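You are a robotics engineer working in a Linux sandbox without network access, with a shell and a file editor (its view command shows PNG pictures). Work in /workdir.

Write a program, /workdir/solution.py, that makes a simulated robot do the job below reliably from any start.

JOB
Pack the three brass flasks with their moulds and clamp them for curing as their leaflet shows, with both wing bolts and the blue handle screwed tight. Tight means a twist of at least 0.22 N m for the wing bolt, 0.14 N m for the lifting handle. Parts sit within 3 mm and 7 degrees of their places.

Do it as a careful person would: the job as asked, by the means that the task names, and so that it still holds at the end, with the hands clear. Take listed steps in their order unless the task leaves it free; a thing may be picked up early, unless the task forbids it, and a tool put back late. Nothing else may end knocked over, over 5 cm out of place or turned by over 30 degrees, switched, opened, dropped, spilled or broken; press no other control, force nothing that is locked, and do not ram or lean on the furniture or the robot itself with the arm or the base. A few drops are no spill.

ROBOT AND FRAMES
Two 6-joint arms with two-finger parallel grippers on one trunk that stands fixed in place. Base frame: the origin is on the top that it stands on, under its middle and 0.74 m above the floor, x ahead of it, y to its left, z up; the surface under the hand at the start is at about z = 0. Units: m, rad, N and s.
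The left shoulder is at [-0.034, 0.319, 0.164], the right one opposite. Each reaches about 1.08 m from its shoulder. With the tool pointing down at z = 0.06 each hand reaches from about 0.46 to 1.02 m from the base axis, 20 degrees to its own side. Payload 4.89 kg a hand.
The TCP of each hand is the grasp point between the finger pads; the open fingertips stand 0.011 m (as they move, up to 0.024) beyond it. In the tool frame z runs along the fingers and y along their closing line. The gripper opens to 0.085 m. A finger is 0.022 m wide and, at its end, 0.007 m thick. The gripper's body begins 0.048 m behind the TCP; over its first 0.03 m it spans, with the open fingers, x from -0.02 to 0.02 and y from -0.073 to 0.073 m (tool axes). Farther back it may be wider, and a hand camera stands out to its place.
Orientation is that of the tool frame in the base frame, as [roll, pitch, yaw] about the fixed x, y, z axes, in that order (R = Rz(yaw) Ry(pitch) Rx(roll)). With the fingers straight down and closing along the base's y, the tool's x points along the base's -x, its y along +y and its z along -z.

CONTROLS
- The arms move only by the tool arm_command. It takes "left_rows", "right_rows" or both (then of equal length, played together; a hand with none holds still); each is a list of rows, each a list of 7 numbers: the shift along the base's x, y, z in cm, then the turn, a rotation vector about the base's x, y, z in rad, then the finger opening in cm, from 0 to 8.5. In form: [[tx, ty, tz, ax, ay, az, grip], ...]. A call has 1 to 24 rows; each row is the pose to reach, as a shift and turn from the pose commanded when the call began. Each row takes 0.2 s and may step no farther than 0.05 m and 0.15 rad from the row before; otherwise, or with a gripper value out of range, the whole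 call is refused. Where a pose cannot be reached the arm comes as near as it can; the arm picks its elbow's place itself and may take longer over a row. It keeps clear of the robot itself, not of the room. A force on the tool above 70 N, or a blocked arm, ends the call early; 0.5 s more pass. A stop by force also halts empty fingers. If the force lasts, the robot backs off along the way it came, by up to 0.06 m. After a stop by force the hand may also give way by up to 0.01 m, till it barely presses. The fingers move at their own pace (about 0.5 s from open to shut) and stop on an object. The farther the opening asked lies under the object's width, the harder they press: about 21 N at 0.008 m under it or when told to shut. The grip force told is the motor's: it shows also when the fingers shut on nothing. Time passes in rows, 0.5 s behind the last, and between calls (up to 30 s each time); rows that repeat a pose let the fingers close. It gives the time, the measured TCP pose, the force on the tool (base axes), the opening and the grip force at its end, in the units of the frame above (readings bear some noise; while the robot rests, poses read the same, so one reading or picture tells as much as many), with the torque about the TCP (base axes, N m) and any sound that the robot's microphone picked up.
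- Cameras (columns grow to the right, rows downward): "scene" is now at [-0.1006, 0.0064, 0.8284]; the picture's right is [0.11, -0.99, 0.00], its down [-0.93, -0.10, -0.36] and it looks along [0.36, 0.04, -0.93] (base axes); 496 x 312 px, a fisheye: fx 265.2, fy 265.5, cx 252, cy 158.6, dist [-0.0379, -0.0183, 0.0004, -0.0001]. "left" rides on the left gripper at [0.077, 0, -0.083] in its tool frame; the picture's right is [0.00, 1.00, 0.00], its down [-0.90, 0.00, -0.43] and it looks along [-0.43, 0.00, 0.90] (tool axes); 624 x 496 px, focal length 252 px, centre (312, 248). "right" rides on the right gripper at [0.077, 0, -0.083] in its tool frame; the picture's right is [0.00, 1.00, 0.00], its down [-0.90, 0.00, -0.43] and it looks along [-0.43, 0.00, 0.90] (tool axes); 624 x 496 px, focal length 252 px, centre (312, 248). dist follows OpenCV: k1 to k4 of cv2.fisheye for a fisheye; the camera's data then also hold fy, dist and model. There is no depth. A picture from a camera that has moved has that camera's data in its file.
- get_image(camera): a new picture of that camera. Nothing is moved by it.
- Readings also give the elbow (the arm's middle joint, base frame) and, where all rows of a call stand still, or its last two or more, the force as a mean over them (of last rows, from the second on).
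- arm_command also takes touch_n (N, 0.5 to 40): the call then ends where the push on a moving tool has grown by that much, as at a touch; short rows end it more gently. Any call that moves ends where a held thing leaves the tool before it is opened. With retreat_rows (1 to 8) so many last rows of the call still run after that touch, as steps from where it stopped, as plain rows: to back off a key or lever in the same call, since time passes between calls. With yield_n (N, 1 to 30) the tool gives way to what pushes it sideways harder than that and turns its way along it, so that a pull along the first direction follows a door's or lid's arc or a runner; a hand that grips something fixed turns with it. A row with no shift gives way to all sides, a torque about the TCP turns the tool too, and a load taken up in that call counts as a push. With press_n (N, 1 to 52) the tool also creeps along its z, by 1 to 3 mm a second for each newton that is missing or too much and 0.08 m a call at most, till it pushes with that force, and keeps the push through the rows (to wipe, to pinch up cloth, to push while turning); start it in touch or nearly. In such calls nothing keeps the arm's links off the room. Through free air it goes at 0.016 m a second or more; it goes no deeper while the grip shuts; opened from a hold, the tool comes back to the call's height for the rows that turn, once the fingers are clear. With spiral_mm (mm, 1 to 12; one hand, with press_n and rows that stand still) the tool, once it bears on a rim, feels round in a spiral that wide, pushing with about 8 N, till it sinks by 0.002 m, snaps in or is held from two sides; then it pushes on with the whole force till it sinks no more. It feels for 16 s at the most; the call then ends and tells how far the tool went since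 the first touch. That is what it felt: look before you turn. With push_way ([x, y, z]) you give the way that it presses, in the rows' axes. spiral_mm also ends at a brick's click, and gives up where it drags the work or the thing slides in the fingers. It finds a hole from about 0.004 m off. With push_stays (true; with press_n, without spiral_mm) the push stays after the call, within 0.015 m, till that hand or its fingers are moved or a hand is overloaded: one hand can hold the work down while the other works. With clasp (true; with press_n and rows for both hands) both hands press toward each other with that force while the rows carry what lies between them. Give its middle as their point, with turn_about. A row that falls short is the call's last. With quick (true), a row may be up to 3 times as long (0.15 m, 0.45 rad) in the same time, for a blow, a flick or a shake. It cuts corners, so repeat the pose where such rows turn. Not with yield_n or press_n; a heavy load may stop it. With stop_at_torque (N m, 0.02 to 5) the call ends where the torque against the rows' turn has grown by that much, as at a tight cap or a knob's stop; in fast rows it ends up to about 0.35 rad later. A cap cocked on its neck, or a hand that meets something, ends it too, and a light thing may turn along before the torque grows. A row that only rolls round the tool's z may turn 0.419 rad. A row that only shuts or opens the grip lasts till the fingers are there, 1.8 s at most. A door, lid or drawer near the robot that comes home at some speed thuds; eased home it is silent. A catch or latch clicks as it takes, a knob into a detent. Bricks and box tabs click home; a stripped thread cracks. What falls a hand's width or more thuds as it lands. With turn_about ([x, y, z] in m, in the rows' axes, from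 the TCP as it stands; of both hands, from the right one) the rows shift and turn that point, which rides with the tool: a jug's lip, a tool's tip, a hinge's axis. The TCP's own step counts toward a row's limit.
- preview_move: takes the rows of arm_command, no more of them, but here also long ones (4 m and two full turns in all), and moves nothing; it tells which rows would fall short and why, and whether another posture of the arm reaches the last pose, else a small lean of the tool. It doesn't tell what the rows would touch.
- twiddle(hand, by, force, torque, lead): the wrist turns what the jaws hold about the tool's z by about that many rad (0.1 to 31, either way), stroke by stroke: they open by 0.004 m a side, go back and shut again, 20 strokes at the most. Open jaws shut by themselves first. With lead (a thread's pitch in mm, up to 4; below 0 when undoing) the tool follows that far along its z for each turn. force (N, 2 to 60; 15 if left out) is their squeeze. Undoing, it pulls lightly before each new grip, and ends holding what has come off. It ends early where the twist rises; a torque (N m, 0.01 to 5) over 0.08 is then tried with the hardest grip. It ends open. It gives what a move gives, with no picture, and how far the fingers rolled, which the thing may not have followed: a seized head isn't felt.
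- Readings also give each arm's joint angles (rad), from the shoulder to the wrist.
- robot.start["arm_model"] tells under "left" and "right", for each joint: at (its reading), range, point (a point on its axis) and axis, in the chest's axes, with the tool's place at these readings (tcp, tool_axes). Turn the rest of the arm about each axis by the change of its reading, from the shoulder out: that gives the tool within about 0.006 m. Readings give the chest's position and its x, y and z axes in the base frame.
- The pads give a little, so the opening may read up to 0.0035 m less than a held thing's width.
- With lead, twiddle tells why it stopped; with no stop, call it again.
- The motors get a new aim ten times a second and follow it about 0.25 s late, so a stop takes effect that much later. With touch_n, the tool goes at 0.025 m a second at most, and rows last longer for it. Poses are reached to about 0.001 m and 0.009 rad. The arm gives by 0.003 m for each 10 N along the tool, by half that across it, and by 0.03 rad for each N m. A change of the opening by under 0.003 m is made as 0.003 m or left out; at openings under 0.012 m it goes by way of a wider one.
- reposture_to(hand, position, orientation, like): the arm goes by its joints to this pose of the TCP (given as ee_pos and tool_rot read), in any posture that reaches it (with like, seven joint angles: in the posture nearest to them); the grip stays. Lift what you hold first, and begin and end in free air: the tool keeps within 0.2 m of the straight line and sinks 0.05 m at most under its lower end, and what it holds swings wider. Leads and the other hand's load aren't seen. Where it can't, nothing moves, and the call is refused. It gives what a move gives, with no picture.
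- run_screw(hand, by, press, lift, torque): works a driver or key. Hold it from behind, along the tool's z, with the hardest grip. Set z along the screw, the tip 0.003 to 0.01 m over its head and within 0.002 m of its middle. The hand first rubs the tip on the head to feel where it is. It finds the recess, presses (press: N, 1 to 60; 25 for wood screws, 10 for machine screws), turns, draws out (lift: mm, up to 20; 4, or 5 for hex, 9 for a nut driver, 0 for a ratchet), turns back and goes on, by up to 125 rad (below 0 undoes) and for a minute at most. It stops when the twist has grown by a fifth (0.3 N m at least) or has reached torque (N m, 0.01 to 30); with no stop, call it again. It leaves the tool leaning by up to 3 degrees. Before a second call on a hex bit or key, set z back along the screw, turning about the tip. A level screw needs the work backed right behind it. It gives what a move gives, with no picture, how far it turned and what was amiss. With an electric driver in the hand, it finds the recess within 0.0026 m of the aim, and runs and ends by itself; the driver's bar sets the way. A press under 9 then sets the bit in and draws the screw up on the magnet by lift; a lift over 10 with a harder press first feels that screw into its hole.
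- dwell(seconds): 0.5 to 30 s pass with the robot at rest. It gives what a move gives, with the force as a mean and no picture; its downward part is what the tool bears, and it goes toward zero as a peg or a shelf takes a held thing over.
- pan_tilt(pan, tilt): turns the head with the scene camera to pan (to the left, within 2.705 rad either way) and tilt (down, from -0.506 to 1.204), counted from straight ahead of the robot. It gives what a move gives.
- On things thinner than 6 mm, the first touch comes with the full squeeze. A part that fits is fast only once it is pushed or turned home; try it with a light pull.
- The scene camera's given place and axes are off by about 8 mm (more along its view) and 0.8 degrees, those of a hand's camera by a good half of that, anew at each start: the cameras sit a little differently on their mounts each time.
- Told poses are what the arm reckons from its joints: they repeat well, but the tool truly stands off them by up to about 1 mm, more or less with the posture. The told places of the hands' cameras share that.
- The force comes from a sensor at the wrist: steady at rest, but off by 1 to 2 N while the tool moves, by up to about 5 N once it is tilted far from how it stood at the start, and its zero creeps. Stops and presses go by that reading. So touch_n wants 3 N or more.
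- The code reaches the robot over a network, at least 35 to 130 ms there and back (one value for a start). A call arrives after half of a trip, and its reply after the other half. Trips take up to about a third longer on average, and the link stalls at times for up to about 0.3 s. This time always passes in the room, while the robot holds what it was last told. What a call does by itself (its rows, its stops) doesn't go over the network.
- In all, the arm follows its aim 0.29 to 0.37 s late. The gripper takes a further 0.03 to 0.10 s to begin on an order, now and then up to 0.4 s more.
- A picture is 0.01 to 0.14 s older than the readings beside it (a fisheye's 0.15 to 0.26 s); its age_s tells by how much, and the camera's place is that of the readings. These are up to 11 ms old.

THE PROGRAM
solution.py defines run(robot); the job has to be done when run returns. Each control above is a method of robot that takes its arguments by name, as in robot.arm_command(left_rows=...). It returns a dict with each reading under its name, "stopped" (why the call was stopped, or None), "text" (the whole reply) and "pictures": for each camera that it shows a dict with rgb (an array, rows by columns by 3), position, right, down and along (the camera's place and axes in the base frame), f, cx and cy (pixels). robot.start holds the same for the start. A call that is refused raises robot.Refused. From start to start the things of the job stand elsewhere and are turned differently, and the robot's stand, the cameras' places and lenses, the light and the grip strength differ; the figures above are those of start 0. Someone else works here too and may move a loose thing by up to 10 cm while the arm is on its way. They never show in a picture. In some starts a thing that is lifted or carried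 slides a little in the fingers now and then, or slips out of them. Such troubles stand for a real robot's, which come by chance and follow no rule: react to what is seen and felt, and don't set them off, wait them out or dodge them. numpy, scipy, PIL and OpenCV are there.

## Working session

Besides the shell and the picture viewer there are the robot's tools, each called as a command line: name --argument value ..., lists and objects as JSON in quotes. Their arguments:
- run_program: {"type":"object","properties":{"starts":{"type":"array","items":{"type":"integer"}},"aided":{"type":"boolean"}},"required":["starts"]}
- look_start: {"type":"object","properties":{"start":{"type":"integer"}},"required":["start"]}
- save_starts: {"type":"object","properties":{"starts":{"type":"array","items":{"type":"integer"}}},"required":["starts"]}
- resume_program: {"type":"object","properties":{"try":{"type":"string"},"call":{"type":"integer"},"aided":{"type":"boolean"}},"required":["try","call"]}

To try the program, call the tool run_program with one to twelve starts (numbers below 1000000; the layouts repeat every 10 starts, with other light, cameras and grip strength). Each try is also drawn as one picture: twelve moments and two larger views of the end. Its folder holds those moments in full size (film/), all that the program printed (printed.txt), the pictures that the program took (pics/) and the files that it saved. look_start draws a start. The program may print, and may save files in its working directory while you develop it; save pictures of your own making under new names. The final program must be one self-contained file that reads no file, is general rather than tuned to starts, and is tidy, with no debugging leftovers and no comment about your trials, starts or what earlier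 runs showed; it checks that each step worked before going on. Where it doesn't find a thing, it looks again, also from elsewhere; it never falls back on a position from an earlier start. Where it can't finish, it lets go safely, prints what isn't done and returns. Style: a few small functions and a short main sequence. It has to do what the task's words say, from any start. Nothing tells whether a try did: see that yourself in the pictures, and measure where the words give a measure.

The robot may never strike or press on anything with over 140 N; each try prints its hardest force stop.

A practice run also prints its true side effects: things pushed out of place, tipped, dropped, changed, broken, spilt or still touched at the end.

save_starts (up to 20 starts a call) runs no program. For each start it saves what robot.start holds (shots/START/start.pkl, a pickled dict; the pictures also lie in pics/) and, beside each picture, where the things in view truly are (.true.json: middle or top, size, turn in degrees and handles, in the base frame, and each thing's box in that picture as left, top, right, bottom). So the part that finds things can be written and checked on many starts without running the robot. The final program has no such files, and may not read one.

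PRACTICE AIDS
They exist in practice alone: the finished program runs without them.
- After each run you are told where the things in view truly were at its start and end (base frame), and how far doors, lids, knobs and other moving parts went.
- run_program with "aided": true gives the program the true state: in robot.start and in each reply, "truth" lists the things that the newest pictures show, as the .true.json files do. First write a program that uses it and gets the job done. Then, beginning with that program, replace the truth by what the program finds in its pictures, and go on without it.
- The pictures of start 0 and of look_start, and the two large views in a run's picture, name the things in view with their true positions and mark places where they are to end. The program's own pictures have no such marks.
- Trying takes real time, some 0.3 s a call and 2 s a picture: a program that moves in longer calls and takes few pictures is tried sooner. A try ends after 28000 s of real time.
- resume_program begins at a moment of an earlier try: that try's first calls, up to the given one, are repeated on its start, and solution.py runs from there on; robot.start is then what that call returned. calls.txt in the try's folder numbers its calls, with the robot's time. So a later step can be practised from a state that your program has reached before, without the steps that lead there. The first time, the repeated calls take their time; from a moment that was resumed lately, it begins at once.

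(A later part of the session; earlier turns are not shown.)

run_program --starts '[0,1,2,3,4,5,6,7,8,9]' --aided true

```text
start 0: the program ran to its end; ended at 62 s after 74 calls; force stops 0; side effects: none; picture: runs/006_start0/film.png
truly, at the start (base frame, m): flask clamp base middle [0.289, -0.143, 0.031], turned -95.0 degrees; lower flask half middle [0.129, -0.122, 0.015], turned -56.0 degrees; bridge mould middle [0.326, 0.129, 0.013], turned -81.0 degrees; upper flask half middle [0.178, -0.299, 0.009], turned -56.0 degrees; flask lid middle [0.228, -0.459, 0.006], turned -81.0 degrees; lower flask half middle [0.349, 0.005, 0.015], turned -83.0 degrees; bridge mould middle [0.407, 0.123, 0.013], turned -104.0 degrees; upper flask half middle [0.281, -0.317, 0.009], turned -99.0 degrees; flask lid middle [0.355, -0.468, 0.006], turned -68.0 degrees; lower flask half middle [0.419, -0.003, 0.015], turned -90.0 degrees; bridge mould middle [0.163, 0.111, 0.013], turned -114.0 degrees; upper flask half middle [0.495, -0.095, 0.009], turned -83.0 degrees; flask lid middle [0.457, -0.214, 0.006], turned -79.0 degrees; pressure plate middle [0.376, -0.156, 0.01], turned -96.0 degrees; clamp spring middle [0.478, 0.027, 0.013], turned -68.0 degrees; clamp spring middle [0.479, 0.126, 0.013], turned -75.0 degrees
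truly, at the end (base frame, m): flask clamp base middle [0.289, -0.143, 0.031], turned -95.0 degrees; lower flask half middle [0.129, -0.122, 0.015], turned -56.0 degrees; bridge mould middle [0.326, 0.129, 0.013], turned -81.0 degrees; upper flask half middle [0.178, -0.299, 0.009], turned -56.0 degrees; flask lid middle [0.228, -0.459, 0.006], turned -81.0 degrees; lower flask half middle [0.349, 0.005, 0.015], turned -83.0 degrees; bridge mould middle [0.407, 0.123, 0.013], turned -104.0 degrees; upper flask half middle [0.281, -0.317, 0.009], turned -99.0 degrees; flask lid middle [0.355, -0.468, 0.006], turned -68.0 degrees; lower flask half middle [0.419, -0.003, 0.015], turned -90.0 degrees; bridge mould middle [0.163, 0.111, 0.013], turned -114.0 degrees; upper flask half middle [0.495, -0.095, 0.009], turned -83.0 degrees; flask lid middle [0.457, -0.214, 0.006], turned -79.0 degrees; pressure plate middle [0.376, -0.156, 0.01], turned -96.0 degrees; clamp spring middle [0.478, 0.027, 0.013], turned -68.0 degrees; clamp spring middle [0.479, 0.126, 0.013], turned -75.0 degrees
-0.5 -1.3] [-0.1     0.      0.     -2.9999 -0.593   0.2046] [0.965, 0.307, 0.0, 1.593, 1.904, 1.569, -0.606]
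sweep 5 [-0.95 -0.5  -1.4 ] [-0.35    0.      0.     -2.9999 -0.593   0.2046] [0.965, 0.307, 0.0, 1.593, 1.904, 1.569, -0.606]
sweep 6 [-1.2 -0.5 -1.4] [-0.6     0.      0.     -2.9999 -0.593   0.2046] [0.965, 0.307, 0.0, 1.593, 1.904, 1.569, -0.606]
sweep 7 [-0.45 -0.4  -1.2 ] [ 0.05    0.     -0.2    -2.9999 -0.593   0.2046] [0.965, 0.309, 0.0, 1.593, 1.904, 1.569, -0.607]
sweep 8 [-0.7 -0.4 -1.2] [-0.2     0.     -0.2    -2.9999 -0.593   0.2046] [0.965, 0.309, 0.0, 1.593, 1.904, 1.569, -0.607]
sweep 9 [-0.95 -0.4  -1.2 ] [-0.45    0.     -0.2    -2.9999 -0.593   0.2046] [0.965, 0.309, 0.0, 1.593, 1.904, 1.569, -0.607]
sweep 10 [-1.2 -0.4 -1.2] [-0.7     0.     -0.2    -2.9999 -0.593   0.2046] [0.965, 0.309, 0.0, 1.593, 1.904, 1.569, -0.607]
sweep 11 [-0.65 -0.2  -1.3 ] [-0.15    0.     -0.3    -2.9999 -0.593   0.2046] [0.963, 0.309, 0.0, 1.592, 1.904, 1.569, -0.607]
sweep 12 [-1.  -0.2 -1.3] [-0.6     0.     -0.3    -2.9999 -0.593   0.2046] [0.963, 0.309, 0.0, 1.592, 1.904, 1.569, -0.607]
sweep 13 [-1.25 -0.2  -1.3 ] [-0.85    0.     -0.3    -2.9999 -0.593   0.2046] [0.963, 0.309, 0.0, 1.592, 1.904, 1.569, -0.607]
sweep 14 [-0.4 -0.1 -1.4] [ 0.      0.     -0.2    -2.9999 -0.593   0.2046] [0.962, 0.311, 0.0, 1.592, 1.904, 1.569, -0.609]
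sweep 15 [-0.65 -0.1  -1.3 ] [-0.25    0.     -0.2    -2.9999 -0.593   0.2046] [0.962, 0.311, 0.0, 1.592, 1.904, 1.569, -0.609]
sweep 16 [-0.9 -0.1 -1.3] [-0.5     0.     -0.2    -2.9999 -0.593   0.2046] [0.962, 0.311, 0.0, 1.592, 1.904, 1.569, -0.609]
sweep 17 [-1.15 -0.1  -1.3 ] [-0.75    0.     -0.2    -2.9999 -0.593   0.2046] [0.962, 0.311, 0.0, 1.592, 1.904, 1.569, -0.609]
sweep 18 [-0.2 -0.1 -1.3] [ 0.1     0.2    -0.2    -2.9999 -0.593   0.2046] [0.96, 0.311, 0.0, 1.59, 1.904, 1.569, -0.611]
sweep 19 [-0.45 -0.1  -1.3 ] [-0.15    0.2    -0.1    -2.9999 -0.593   0.2046] [0.96, 0.311, 0.0, 1.59, 1.904, 1.569, -0.611]
sweep 20 [-0.7 -0.1 -1.3] [-0.4     0.2    -0.2    -2.9999 -0.593   0.2046] [0.96, 0.311, 0.0, 1.59, 1.904, 1.569, -0.611]
sweep 21 [-0.95 -0.1  -1.3 ] [-0.65    0.3    -0.2    -2.9999 -0.593   0.2046] [0.96, 0.311, 0.0, 1.59, 1.904, 1.569, -0.611]
sweep 22 [-0.4  0.  -1.4] [ 0.      0.3    -0.1    -2.9999 -0.593   0.2046] [0.958, 0.311, 0.0, 1.59, 1.904, 1.569, -0.613]
sweep 23 [-0.65  0.   -1.4 ] [-0.25    0.4    -0.1    -2.9999 -0.593   0.2046] [0.958, 0.311, 0.0, 1.59, 1.904, 1.569, -0.613]

start 1: the program ran to its end; ended at 35 s after 25 calls; force stops 0; side effects: none; picture: runs/006_start1/film.png
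truly, at the start (base frame, m): flask clamp base middle [0.268, -0.152, 0.031], turned -92.0 degrees; lower flask half middle [0.18, -0.043, 0.015], turned -93.0 degrees; bridge mould middle [0.329, 0.103, 0.013], turned -98.0 degrees; upper flask half middle [0.142, -0.266, 0.009], turned -108.0 degrees; flask lid middle [0.242, -0.438, 0.006], turned -111.0 degrees; lower flask half middle [0.266, -0.003, 0.015], turned -78.0 degrees; bridge mould middle [0.403, 0.129, 0.013], turned -107.0 degrees; upper flask half middle [0.347, -0.329, 0.009], turned -98.0 degrees; flask lid middle [0.367, -0.461, 0.006], turned -75.0 degrees; lower flask half middle [0.394, 0.005, 0.015], turned -86.0 degrees; bridge mould middle [0.164, 0.087, 0.013], turned -69.0 degrees; upper flask half middle [0.462, -0.081, 0.009], turned -89.0 degrees; flask lid middle [0.465, -0.217, 0.006], turned -77.0 degrees; pressure plate middle [0.364, -0.148, 0.01], turned -97.0 degrees; clamp spring middle [0.473, 0.013, 0.013], turned -81.0 degrees; clamp spring middle [0.494, 0.081, 0.013], turned -112.0 degrees
truly, at the end (base frame, m): flask clamp base middle [0.268, -0.152, 0.031], turned -92.0 degrees; lower flask half middle [0.18, -0.043, 0.015], turned -93.0 degrees; bridge mould middle [0.329, 0.103, 0.013], turned -98.0 degrees; upper flask half middle [0.142, -0.266, 0.009], turned -108.0 degrees; flask lid middle [0.242, -0.438, 0.006], turned -111.0 degrees; lower flask half middle [0.266, -0.003, 0.015], turned -78.0 degrees; bridge mould middle [0.403, 0.129, 0.013], turned -107.0 degrees; upper flask half middle [0.347, -0.329, 0.009], turned -98.0 degrees; flask lid middle [0.367, -0.461, 0.006], turned -75.0 degrees; lower flask half middle [0.394, 0.005, 0.015], turned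 -86.0 degrees; bridge mould middle [0.164, 0.087, 0.013], turned -69.0 degrees; upper flask half middle [0.462, -0.081, 0.009], turned -89.0 degrees; flask lid middle [0.465, -0.217, 0.006], turned -77.0 degrees; pressure plate middle [0.364, -0.148, 0.01], turned -97.0 degrees; clamp spring middle [0.473, 0.013, 0.013], turned -81.0 degrees; clamp spring middle [0.494, 0.081, 0.013], turned -112.0 degrees
unreach -60 0

start 2: the program ran to its end; ended at 34 s after 25 calls; force stops 0; side effects: none; picture: runs/006_start2/film.png
truly, at the start (base frame, m): flask clamp base middle [0.254, -0.151, 0.031], turned -108.0 degrees; lower flask half middle [0.24, 0.003, 0.015], turned -110.0 degrees; bridge mould middle [0.344, 0.12, 0.013], turned -96.0 degrees; upper flask half middle [0.251, -0.294, 0.009], turned -88.0 degrees; flask lid middle [0.141, -0.298, 0.006], turned -113.0 degrees; lower flask half middle [0.343, 0.007, 0.015], turned -92.0 degrees; bridge mould middle [0.408, 0.122, 0.013], turned -74.0 degrees; upper flask half middle [0.331, -0.321, 0.009], turned -102.0 degrees; flask lid middle [0.227, -0.454, 0.006], turned -119.0 degrees; lower flask half middle [0.408, -0.005, 0.015], turned -89.0 degrees; bridge mould middle [0.147, 0.037, 0.013], turned -100.0 degrees; upper flask half middle [0.477, -0.086, 0.009], turned -91.0 degrees; flask lid middle [0.472, -0.234, 0.006], turned -92.0 degrees; pressure plate middle [0.41, -0.198, 0.01], turned -89.0 degrees; clamp spring middle [0.413, -0.088, 0.013], turned -83.0 degrees; clamp spring middle [0.483, 0.072, 0.013], turned -71.0 degrees
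truly, at the end (base frame, m): flask clamp base middle [0.254, -0.151, 0.031], turned -108.0 degrees; lower flask half middle [0.24, 0.003, 0.015], turned -110.0 degrees; bridge mould middle [0.344, 0.12, 0.013], turned -96.0 degrees; upper flask half middle [0.251, -0.294, 0.009], turned -88.0 degrees; flask lid middle [0.141, -0.298, 0.006], turned -113.0 degrees; lower flask half middle [0.343, 0.007, 0.015], turned -92.0 degrees; bridge mould middle [0.408, 0.122, 0.013], turned -74.0 degrees; upper flask half middle [0.331, -0.321, 0.009], turned -102.0 degrees; flask lid middle [0.227, -0.454, 0.006], turned -119.0 degrees; lower flask half middle [0.408, -0.005, 0.015], turned -89.0 degrees; bridge mould middle [0.147, 0.037, 0.013], turned -100.0 degrees; upper flask half middle [0.477, -0.086, 0.009], turned -91.0 degrees; flask lid middle [0.472, -0.234, 0.006], turned -92.0 degrees; pressure plate middle [0.41, -0.198, 0.01], turned -89.0 degrees; clamp spring middle [0.413, -0.088, 0.013], turned -83.0 degrees; clamp spring middle [0.483, 0.072, 0.013], turned -71.0 degrees
unreach -60 0

start 3: the program ran to its end; ended at 35 s after 25 calls; force stops 0; side effects: none; picture: runs/006_start3/film.png
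truly, at the start (base frame, m): flask clamp base middle [0.286, -0.16, 0.031], turned -92.0 degrees; lower flask half middle [0.192, -0.033, 0.015], turned -111.0 degrees; bridge mould middle [0.341, 0.121, 0.013], turned -77.0 degrees; upper flask half middle [0.129, -0.171, 0.009], turned -87.0 degrees; flask lid middle [0.229, -0.435, 0.006], turned -83.0 degrees; lower flask half middle [0.276, -0.011, 0.015], turned -83.0 degrees; bridge mould middle [0.409, 0.107, 0.013], turned -101.0 degrees; upper flask half middle [0.367, -0.319, 0.009], turned -57.0 degrees; flask lid middle [0.33, -0.446, 0.006], turned -75.0 degrees; lower flask half middle [0.389, 0.003, 0.015], turned -93.0 degrees; bridge mould middle [0.237, 0.145, 0.013], turned -74.0 degrees; upper flask half middle [0.487, -0.098, 0.009], turned -90.0 degrees; flask lid middle [0.486, -0.222, 0.006], turned -91.0 degrees; pressure plate middle [0.409, -0.17, 0.01], turned -87.0 degrees; clamp spring middle [0.454, -0.014, 0.013], turned -90.0 degrees; clamp spring middle [0.453, 0.031, 0.013], turned -82.0 degrees
truly, at the end (base frame, m): flask clamp base middle [0.286, -0.16, 0.031], turned -92.0 degrees; lower flask half middle [0.192, -0.033, 0.015], turned -111.0 degrees; bridge mould middle [0.341, 0.121, 0.013], turned -77.0 degrees; upper flask half middle [0.129, -0.171, 0.009], turned -87.0 degrees; flask lid middle [0.229, -0.435, 0.006], turned -83.0 degrees; lower flask half middle [0.276, -0.011, 0.015], turned -83.0 degrees; bridge mould middle [0.409, 0.107, 0.013], turned -101.0 degrees; upper flask half middle [0.367, -0.319, 0.009], turned -57.0 degrees; flask lid middle [0.33, -0.446, 0.006], turned -75.0 degrees; lower flask half middle [0.389, 0.003, 0.015], turned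 -93.0 degrees; bridge mould middle [0.237, 0.145, 0.013], turned -74.0 degrees; upper flask half middle [0.487, -0.098, 0.009], turned -90.0 degrees; flask lid middle [0.486, -0.222, 0.006], turned -91.0 degrees; pressure plate middle [0.409, -0.17, 0.01], turned -87.0 degrees; clamp spring middle [0.453, 0.031, 0.013], turned -82.0 degrees; wing bolt middle [0.48, -0.324, 0.081], turned -14.0 degrees
unreach -60 0

start 4: the program ran to its end; ended at 37 s after 25 calls; force stops 0; side effects: none; picture: runs/006_start4/film.png
truly, at the start (base frame, m): flask clamp base middle [0.258, -0.157, 0.031], turned -91.0 degrees; lower flask half middle [0.161, -0.101, 0.015], turned -90.0 degrees; bridge mould middle [0.439, 0.028, 0.013], turned -80.0 degrees; upper flask half middle [0.185, -0.312, 0.009], turned -84.0 degrees; flask lid middle [0.261, -0.456, 0.006], turned -97.0 degrees; lower flask half middle [0.253, 0.006, 0.015], turned -88.0 degrees; bridge mould middle [0.409, 0.109, 0.013], turned -89.0 degrees; upper flask half middle [0.334, -0.312, 0.009], turned -91.0 degrees; flask lid middle [0.345, -0.451, 0.006], turned -92.0 degrees; lower flask half middle [0.365, 0.004, 0.015], turned -99.0 degrees; bridge mould middle [0.168, 0.08, 0.013], turned -96.0 degrees; upper flask half middle [0.46, -0.119, 0.009], turned -88.0 degrees; flask lid middle [0.483, -0.229, 0.006], turned -90.0 degrees; pressure plate middle [0.384, -0.153, 0.01], turned -96.0 degrees; clamp spring middle [0.446, -0.035, 0.013], turned -92.0 degrees; clamp spring middle [0.462, 0.133, 0.013], turned -78.0 degrees
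truly, at the end (base frame, m): flask clamp base middle [0.258, -0.157, 0.031], turned -91.0 degrees; lower flask half middle [0.161, -0.101, 0.015], turned -90.0 degrees; bridge mould middle [0.439, 0.028, 0.013], turned -80.0 degrees; upper flask half middle [0.185, -0.312, 0.009], turned -84.0 degrees; flask lid middle [0.261, -0.456, 0.006], turned -97.0 degrees; lower flask half middle [0.253, 0.006, 0.015], turned -88.0 degrees; bridge mould middle [0.409, 0.109, 0.013], turned -89.0 degrees; upper flask half middle [0.334, -0.312, 0.009], turned -91.0 degrees; flask lid middle [0.345, -0.451, 0.006], turned -92.0 degrees; lower flask half middle [0.365, 0.004, 0.015], turned -99.0 degrees; bridge mould middle [0.168, 0.08, 0.013], turned -96.0 degrees; upper flask half middle [0.46, -0.119, 0.009], turned -88.0 degrees; flask lid middle [0.483, -0.229, 0.006], turned -90.0 degrees; pressure plate middle [0.384, -0.153, 0.01], turned -96.0 degrees; clamp spring middle [0.462, 0.133, 0.013], turned -78.0 degrees; wing bolt middle [0.413, -0.37, 0.081], turned 38.0 degrees
unreach -60 0

start 5: the program ran to its end; ended at 35 s after 25 calls; force stops 0; side effects: none; picture: runs/006_start5/film.png
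truly, at the start (base frame, m): flask clamp base middle [0.265, -0.161, 0.031], turned -86.0 degrees; lower flask half middle [0.207, -0.016, 0.015], turned -77.0 degrees; bridge mould middle [0.313, 0.092, 0.013], turned -88.0 degrees; upper flask half middle [0.23, -0.306, 0.009], turned -92.0 degrees; flask lid middle [0.136, -0.303, 0.006], turned -98.0 degrees; lower flask half middle [0.32, -0.007, 0.015], turned -90.0 degrees; bridge mould middle [0.388, 0.135, 0.013], turned -91.0 degrees; upper flask half middle [0.319, -0.31, 0.009], turned -104.0 degrees; flask lid middle [0.295, -0.427, 0.006], turned -57.0 degrees; lower flask half middle [0.393, 0.005, 0.015], turned -99.0 degrees; bridge mould middle [0.127, -0.008, 0.013], turned -118.0 degrees; upper flask half middle [0.466, -0.072, 0.009], turned -86.0 degrees; flask lid middle [0.457, -0.212, 0.006], turned -98.0 degrees; pressure plate middle [0.361, -0.15, 0.01], turned -74.0 degrees; clamp spring middle [0.472, 0.028, 0.013], turned -88.0 degrees; clamp spring middle [0.467, 0.128, 0.013], turned -101.0 degrees
truly, at the end (base frame, m): flask clamp base middle [0.265, -0.161, 0.031], turned -86.0 degrees; lower flask half middle [0.207, -0.016, 0.015], turned -77.0 degrees; bridge mould middle [0.313, 0.092, 0.013], turned -88.0 degrees; upper flask half middle [0.23, -0.306, 0.009], turned -92.0 degrees; flask lid middle [0.136, -0.303, 0.006], turned -98.0 degrees; lower flask half middle [0.32, -0.007, 0.015], turned -90.0 degrees; bridge mould middle [0.388, 0.135, 0.013], turned -91.0 degrees; upper flask half middle [0.319, -0.31, 0.009], turned -104.0 degrees; flask lid middle [0.295, -0.427, 0.006], turned -57.0 degrees; lower flask half middle [0.393, 0.005, 0.015], turned -99.0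 degrees; bridge mould middle [0.127, -0.008, 0.013], turned -118.0 degrees; upper flask half middle [0.466, -0.072, 0.009], turned -86.0 degrees; flask lid middle [0.457, -0.212, 0.006], turned -98.0 degrees; pressure plate middle [0.361, -0.15, 0.01], turned -74.0 degrees; clamp spring middle [0.472, 0.028, 0.013], turned -88.0 degrees; clamp spring middle [0.467, 0.128, 0.013], turned -101.0 degrees
unreach -60 0

start 6: the program ran to its end; ended at 33 s after 23 calls; force stops 0; side effects: none; picture: runs/006_start6/film.png
truly, at the start (base frame, m): flask clamp base middle [0.286, -0.361, 0.031], turned -80.0 degrees; lower flask half middle [0.18, -0.294, 0.015], turned -97.0 degrees; bridge mould middle [0.325, -0.092, 0.013], turned -106.0 degrees; upper flask half middle [0.192, -0.491, 0.009], turned -86.0 degrees; flask lid middle [0.18, -0.648, 0.006], turned -74.0 degrees; lower flask half middle [0.281, -0.205, 0.015], turned -104.0 degrees; bridge mould middle [0.442, -0.088, 0.013], turned -96.0 degrees; upper flask half middle [0.277, -0.511, 0.009], turned -84.0 degrees; flask lid middle [0.308, -0.626, 0.006], turned -101.0 degrees; lower flask half middle [0.384, -0.199, 0.015], turned -88.0 degrees; bridge mould middle [0.15, -0.17, 0.013], turned -109.0 degrees; upper flask half middle [0.473, -0.291, 0.009], turned -90.0 degrees; flask lid middle [0.488, -0.413, 0.006], turned -84.0 degrees; pressure plate middle [0.399, -0.361, 0.01], turned -87.0 degrees; clamp spring middle [0.476, -0.209, 0.013], turned -98.0 degrees; clamp spring middle [0.467, -0.163, 0.013], turned -82.0 degrees
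truly, at the end (base frame, m): flask clamp base middle [0.286, -0.361, 0.031], turned -80.0 degrees; lower flask half middle [0.18, -0.294, 0.015], turned -97.0 degrees; bridge mould middle [0.325, -0.092, 0.013], turned -106.0 degrees; upper flask half middle [0.192, -0.491, 0.009], turned -86.0 degrees; flask lid middle [0.18, -0.648, 0.006], turned -74.0 degrees; lower flask half middle [0.281, -0.205, 0.015], turned -104.0 degrees; bridge mould middle [0.442, -0.088, 0.013], turned -96.0 degrees; upper flask half middle [0.277, -0.511, 0.009], turned -84.0 degrees; flask lid middle [0.308, -0.626, 0.006], turned -101.0 degrees; lower flask half middle [0.384, -0.199, 0.015], turned -88.0 degrees; bridge mould middle [0.15, -0.17, 0.013], turned -109.0 degrees; upper flask half middle [0.473, -0.291, 0.009], turned -90.0 degrees; flask lid middle [0.488, -0.413, 0.006], turned -84.0 degrees; pressure plate middle [0.399, -0.361, 0.01], turned -87.0 degrees; clamp spring middle [0.476, -0.209, 0.013], turned -98.0 degrees; clamp spring middle [0.467, -0.163, 0.013], turned -82.0 degrees
SHORT [ 0.0092 -0.0004  0.0001  0.0079  0.0613  0.0018] None ght_joint angles: [1.351, 0.002, 0.0, 0.398, 0.398, 1.571, 1.353]
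right_elbow: [0.053, -0.418, 0.589]
left joints allow a turn about the tool's z of: [4.189, 0.0]
chest position: [-0.0001, 0.0001, 0.1641]
chest axes: [[1.0, 0.0, 0.0], [0.0, 1.0, 0.0], [0.0, 0.0, 1.0]]
head pan, tilt: [-0.471, 1.138]
unreach 90 -20
unreach -60 0

start 7: the program ran to its end; ended at 37 s after 25 calls; force stops 0; side effects: none; picture: runs/006_start7/film.png
truly, at the start (base frame, m): flask clamp base middle [0.297, -0.155, 0.031], turned -77.0 degrees; lower flask half middle [0.118, -0.056, 0.015], turned -64.0 degrees; bridge mould middle [0.364, 0.131, 0.013], turned -87.0 degrees; upper flask half middle [0.175, -0.325, 0.009], turned -119.0 degrees; flask lid middle [0.209, -0.465, 0.006], turned -109.0 degrees; lower flask half middle [0.327, 0.001, 0.015], turned -113.0 degrees; bridge mould middle [0.433, 0.114, 0.013], turned -95.0 degrees; upper flask half middle [0.307, -0.313, 0.009], turned -84.0 degrees; flask lid middle [0.317, -0.428, 0.006], turned -108.0 degrees; lower flask half middle [0.415, -0.004, 0.015], turned -88.0 degrees; bridge mould middle [0.206, 0.126, 0.013], turned -73.0 degrees; upper flask half middle [0.475, -0.109, 0.009], turned -89.0 degrees; flask lid middle [0.465, -0.226, 0.006], turned -93.0 degrees; pressure plate middle [0.398, -0.194, 0.01], turned -95.0 degrees; clamp spring middle [0.48, -0.018, 0.013], turned -124.0 degrees; clamp spring middle [0.479, 0.035, 0.013], turned -86.0 degrees
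truly, at the end (base frame, m): flask clamp base middle [0.297, -0.155, 0.031], turned -77.0 degrees; lower flask half middle [0.118, -0.056, 0.015], turned -64.0 degrees; bridge mould middle [0.364, 0.131, 0.013], turned -87.0 degrees; upper flask half middle [0.175, -0.325, 0.009], turned -119.0 degrees; flask lid middle [0.209, -0.465, 0.006], turned -109.0 degrees; lower flask half middle [0.327, 0.001, 0.015], turned -113.0 degrees; bridge mould middle [0.433, 0.114, 0.013], turned -95.0 degrees; upper flask half middle [0.307, -0.313, 0.009], turned -84.0 degrees; flask lid middle [0.317, -0.428, 0.006], turned -108.0 degrees; lower flask half middle [0.415, -0.004, 0.015], turned -88.0 degrees; bridge mould middle [0.206, 0.126, 0.013], turned -73.0 degrees; upper flask half middle [0.475, -0.109, 0.009], turned -89.0 degrees; flask lid middle [0.465, -0.226, 0.006], turned -93.0 degrees; pressure plate middle [0.398, -0.194, 0.01], turned -95.0 degrees; clamp spring middle [0.479, 0.035, 0.013], turned -86.0 degrees; wing bolt middle [0.42, -0.348, 0.081], turned 9.0 degrees
unreach -60 0

start 8: the program ran to its end; ended at 35 s after 25 calls; force stops 0; side effects: none; picture: runs/006_start8/film.png
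truly, at the start (base frame, m): flask clamp base middle [0.312, -0.159, 0.031], turned -91.0 degrees; lower flask half middle [0.142, -0.046, 0.015], turned -100.0 degrees; bridge mould middle [0.419, 0.046, 0.013], turned -84.0 degrees; upper flask half middle [0.191, -0.273, 0.009], turned -60.0 degrees; flask lid middle [0.266, -0.429, 0.006], turned -92.0 degrees; lower flask half middle [0.22, -0.022, 0.015], turned -99.0 degrees; bridge mould middle [0.41, 0.134, 0.013], turned -77.0 degrees; upper flask half middle [0.325, -0.297, 0.009], turned -86.0 degrees; flask lid middle [0.405, -0.405, 0.006], turned -98.0 degrees; lower flask half middle [0.396, -0.05, 0.015], turned -89.0 degrees; bridge mould middle [0.22, 0.085, 0.013], turned -68.0 degrees; upper flask half middle [0.472, -0.063, 0.009], turned -87.0 degrees; flask lid middle [0.48, -0.214, 0.006], turned -82.0 degrees; pressure plate middle [0.4, -0.188, 0.01], turned -96.0 degrees; clamp spring middle [0.501, 0.013, 0.013], turned -79.0 degrees; clamp spring middle [0.488, 0.099, 0.013], turned -100.0 degrees
truly, at the end (base frame, m): flask clamp base middle [0.312, -0.159, 0.031], turned -91.0 degrees; lower flask half middle [0.142, -0.046, 0.015], turned -100.0 degrees; bridge mould middle [0.419, 0.046, 0.013], turned -84.0 degrees; upper flask half middle [0.191, -0.273, 0.009], turned -60.0 degrees; flask lid middle [0.266, -0.429, 0.006], turned -92.0 degrees; lower flask half middle [0.22, -0.022, 0.015], turned -99.0 degrees; bridge mould middle [0.41, 0.134, 0.013], turned -77.0 degrees; upper flask half middle [0.325, -0.297, 0.009], turned -86.0 degrees; flask lid middle [0.405, -0.405, 0.006], turned -98.0 degrees; lower flask half middle [0.396, -0.05, 0.015], turned -89.0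 degrees; bridge mould middle [0.22, 0.085, 0.013], turned -68.0 degrees; upper flask half middle [0.472, -0.063, 0.009], turned -87.0 degrees; flask lid middle [0.48, -0.214, 0.006], turned -82.0 degrees; pressure plate middle [0.4, -0.188, 0.01], turned -96.0 degrees; clamp spring middle [0.501, 0.013, 0.013], turned -79.0 degrees; clamp spring middle [0.488, 0.099, 0.013], turned -100.0 degrees
unreach -60 0

start 9: the program ran to its end; ended at 36 s after 25 calls; force stops 0; side effects: none; picture: runs/006_start9/film.png
truly, at the start (base frame, m): flask clamp base middle [0.263, -0.154, 0.031], turned -100.0 degrees; lower flask half middle [0.142, -0.019, 0.015], turned -98.0 degrees; bridge mould middle [0.311, 0.116, 0.013], turned -80.0 degrees; upper flask half middle [0.198, -0.314, 0.009], turned -103.0 degrees; flask lid middle [0.216, -0.447, 0.006], turned -114.0 degrees; lower flask half middle [0.278, 0.0, 0.015], turned -77.0 degrees; bridge mould middle [0.42, 0.116, 0.013], turned -102.0 degrees; upper flask half middle [0.309, -0.311, 0.009], turned -91.0 degrees; flask lid middle [0.313, -0.44, 0.006], turned -99.0 degrees; lower flask half middle [0.383, 0.0, 0.015], turned -78.0 degrees; bridge mould middle [0.184, 0.111, 0.013], turned -57.0 degrees; upper flask half middle [0.471, -0.157, 0.009], turned -96.0 degrees; flask lid middle [0.491, -0.278, 0.006], turned -87.0 degrees; pressure plate middle [0.4, -0.143, 0.01], turned -84.0 degrees; clamp spring middle [0.511, -0.065, 0.013], turned -83.0 degrees; clamp spring middle [0.453, -0.031, 0.013], turned -62.0 degrees
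truly, at the end (base frame, m): flask clamp base middle [0.263, -0.154, 0.031], turned -100.0 degrees; lower flask half middle [0.142, -0.019, 0.015], turned -98.0 degrees; bridge mould middle [0.311, 0.116, 0.013], turned -80.0 degrees; upper flask half middle [0.198, -0.314, 0.009], turned -103.0 degrees; flask lid middle [0.216, -0.447, 0.006], turned -114.0 degrees; lower flask half middle [0.278, 0.0, 0.015], turned -77.0 degrees; bridge mould middle [0.42, 0.116, 0.013], turned -102.0 degrees; upper flask half middle [0.309, -0.311, 0.009], turned -91.0 degrees; flask lid middle [0.313, -0.44, 0.006], turned -99.0 degrees; lower flask half middle [0.383, 0.0, 0.015], turned -78.0 degrees; bridge mould middle [0.184, 0.111, 0.013], turned -57.0 degrees; upper flask half middle [0.471, -0.157, 0.009], turned -96.0 degrees; flask lid middle [0.491, -0.278, 0.006], turned -87.0 degrees; pressure plate middle [0.4, -0.143, 0.01], turned -84.0 degrees; clamp spring middle [0.511, -0.065, 0.013], turned -83.0 degrees; wing bolt middle [0.398, -0.368, 0.081], turned 6.0 degrees
unreach -60 0
```

```bash
cd /workdir; ls; ls dev runs; cat dev/p1_geometry.py
```

```text
dev
pics
runs
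shots
solution.py
start0
tmp
dev:
ba.py
ba2.py
e1.py
e2.py
e3.py
e4.py
kin.py
p1_geometry.py
tools.py
vis.py
xlib.py

runs:
002_start1
003_start0
004_start0
005_start0
006_start0
006_start1
006_start2
006_start3
006_start4
006_start5
006_start6
006_start7
006_start8
006_start9
"""Packs three dental flasks and clamps them, as the FLASK CLAMP leaflet shows.

Parts are found and measured by fitting edge models to the hand cameras' pictures; the same
models serve to plan grasps and paths. Poses are 4 x 4 matrices in the base frame, in metres.
"""
import itertools

import cv2
import numpy as np
from scipy.spatial import cKDTree
from scipy.spatial.transform import Rotation

MM = 0.001
DEG = np.pi / 180
UP = np.array([0.0, 0.0, 1.0])


class Failed(Exception):
    """A step did not work."""


# ---------------------------------------------------------------- geometry

def shift(x=0.0, y=0.0, z=0.0):
    pose = np.eye(4)
    pose[:3, 3] = x, y, z
    return pose


def turn(axis, angle):
    i, j = {"x": (1, 2), "y": (2, 0), "z": (0, 1)}[axis]
    pose = np.eye(4)
    pose[i, i] = pose[j, j] = np.cos(angle)
    pose[j, i], pose[i, j] = np.sin(angle), -np.sin(angle)
    return pose


def twist(step):
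    """The pose of a six-vector: a shift and a rotation vector."""
    pose = shift(*step[:3])
    pose[:3, :3] = Rotation.from_rotvec(step[3:6]).as_matrix()
    return pose


def moved(pose, step):
    """The pose shifted, and turned about its own origin, along the base's axes."""
    return shift(*pose[:3, 3]) @ twist(step) @ shift(*-pose[:3, 3]) @ pose


def offset(start, end):
    """The six-vector that moves one pose to another."""
    return np.r_[end[:3, 3] - start[:3, 3], Rotation.from_matrix(end[:3, :3] @ start[:3, :3].T).as_rotvec()]


def apply(pose, points):
    return points @ pose[:3, :3].T + pose[:3, 3]


def heading(pose):
    return np.arctan2(pose[1, 0], pose[0, 0])


def unit(vectors):
    return vectors / np.maximum(norm(vectors, axis=-1, keepdims=True), 1e-12)


def pointing_down(yaw, tilt=0.0):
    """Tool axes with the camera on the side of yaw and the fingertips tilted away from it."""
    return turn("z", yaw) @ turn("y", tilt) @ turn("x", np.pi)


norm, inv = np.linalg.norm, np.linalg.inv


# ---------------------------------------------------------------- the arms

SHOULDER = np.array([0.06, -0.42, 0.164])
UPPER_ARM, FOREARM, SIDE_OFFSET, WRIST, TOOL = 0.425, 0.392, 0.134, 0.1, 0.242
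TOOL_AT_ZERO = np.array([[-1.0, 0, 0, 0], [0, 0, 1, TOOL], [0, 1, 0, 0], [0, 0, 0, 1]])
MIRROR = {"right": np.eye(4), "left": np.diag([1.0, -1, 1, 1])}
JOINT_LOW = np.array([-2.0, -1.5, 0.25, -1.0, 0.5, -2.98])
JOINT_HIGH = np.array([2.0, 1.85, 2.8, 4.6, 2.64, 2.98])


def forward(side, joints):
    """The tool's pose, and spheres (x, y, z, radius) round the arm's links."""
    shoulder = MIRROR[side] @ shift(*SHOULDER) @ turn("z", joints[0]) @ turn("y", joints[1])
    elbow = shoulder @ shift(z=UPPER_ARM) @ turn("y", joints[2])
    wrist = elbow @ shift(z=FOREARM) @ turn("y", -joints[3])
    tool = wrist @ shift(WRIST, SIDE_OFFSET) @ turn("x", -joints[4]) @ turn("y", joints[5]) @ TOOL_AT_ZERO
    links = [np.c_[apply(frame, balls[:, :3]), balls[:, 3]] for frame, balls in zip((shoulder, elbow, wrist), LINKS)]
    return tool @ MIRROR[side], np.vstack(links)


def inverse(side, pose):
    """The joint angles for a pose of the tool, elbow up; None where it is out of reach."""
    centre = shift(*-SHOULDER) @ MIRROR[side] @ pose @ MIRROR[side] @ inv(TOOL_AT_ZERO)
    radius = norm(centre[:2, 3])
    if radius < SIDE_OFFSET + 0.02:
        return None
    pan = np.arctan2(centre[1, 3], centre[0, 3]) - np.arcsin(SIDE_OFFSET / radius)
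    local = turn("z", -pan) @ centre
    pitch = np.arctan2(-local[0, 1], -local[2, 1])
    out, up = local[0, 3] - WRIST * np.cos(pitch), local[2, 3] + WRIST * np.sin(pitch)
    cosine = (out ** 2 + up ** 2 - UPPER_ARM ** 2 - FOREARM ** 2) / (2 * UPPER_ARM * FOREARM)
    bend = np.arccos(np.clip(cosine, -1, 1))
    lift = np.arctan2(out, up) - np.arctan2(FOREARM * np.sin(bend), UPPER_ARM + FOREARM * cosine)
    joints = np.array([pan, lift, bend, lift + bend - pitch, np.arccos(np.clip(local[1, 1], -1, 1)),
                       np.arctan2(-local[1, 0], local[1, 2])])
    return joints if (joints > JOINT_LOW).all() and (joints < JOINT_HIGH).all() else None


def beads(start, end, count):
    """Spheres in a row, from and to (x, y, z, radius) in mm."""
    return np.linspace(start, end, count) * MM


LINKS = [np.vstack([beads((0, 40, 0, 62), (0, 150, 0, 62), 4), beads((0, 138, 50, 50), (0, 138, 400, 50), 8)]),
         np.vstack([beads((0, 10, 0, 60), (0, 150, 0, 60), 4), beads((0, 7, 50, 42), (0, 7, 390, 42), 9)]),
         np.vstack([beads((0, -15, 0, 42), (0, 130, 0, 42), 5), beads((-20, 134, 0, 42), (110, 134, 0, 42), 5)])]


def fingertip(opening):
    """How far the fingertips stand beyond the TCP."""
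    return np.sqrt(0.0575 ** 2 - (opening / 2 - 0.0056) ** 2) - 0.033


def hand_spheres(opening):
    """Spheres round the fingers, their links, the gripper's body and the camera, in the tool frame."""
    gap, tip = opening / 2 / MM, fingertip(opening) / MM
    knuckle, elbow = (gap + 25, tip - 51), (55 + min(gap, 25) * 0.3, -60 - gap * 0.55)
    rows = [beads((0, 0, -118, 40), (0, 0, -260, 42), 7), beads((0, -22, -72, 21), (0, 22, -72, 21), 3),
            beads((81, -5, -97, 22), (81, 5, -97, 22), 2), beads((45, 0, -118, 9), (62, 0, -110, 9), 2),
            beads((-42, 0, -92, 19), (-42, 0, -110, 19), 2)]
    for s in (-1, 1):
        rows += [beads((x, s * (gap + 3.5), tip - 3, 3.5), (x, s * (gap + 3.5), tip - 36, 3.5), 6) for x in (-8, 0, 8)]
        for x in (-1, 1):
            rows += [beads((7 * x, s * (gap + 9), tip - 12, 4.5), (9 * x, s * (gap + 10), tip - 44, 6), 5),
                     beads((11 * x, s * knuckle[0], knuckle[1], 8), (11 * x, s * elbow[0], elbow[1], 8), 5),
                     beads((12 * x, s * (gap + 7), tip - 50, 8), (12 * x, s * 13, -78, 8), 4)]
    return np.vstack(rows)
```

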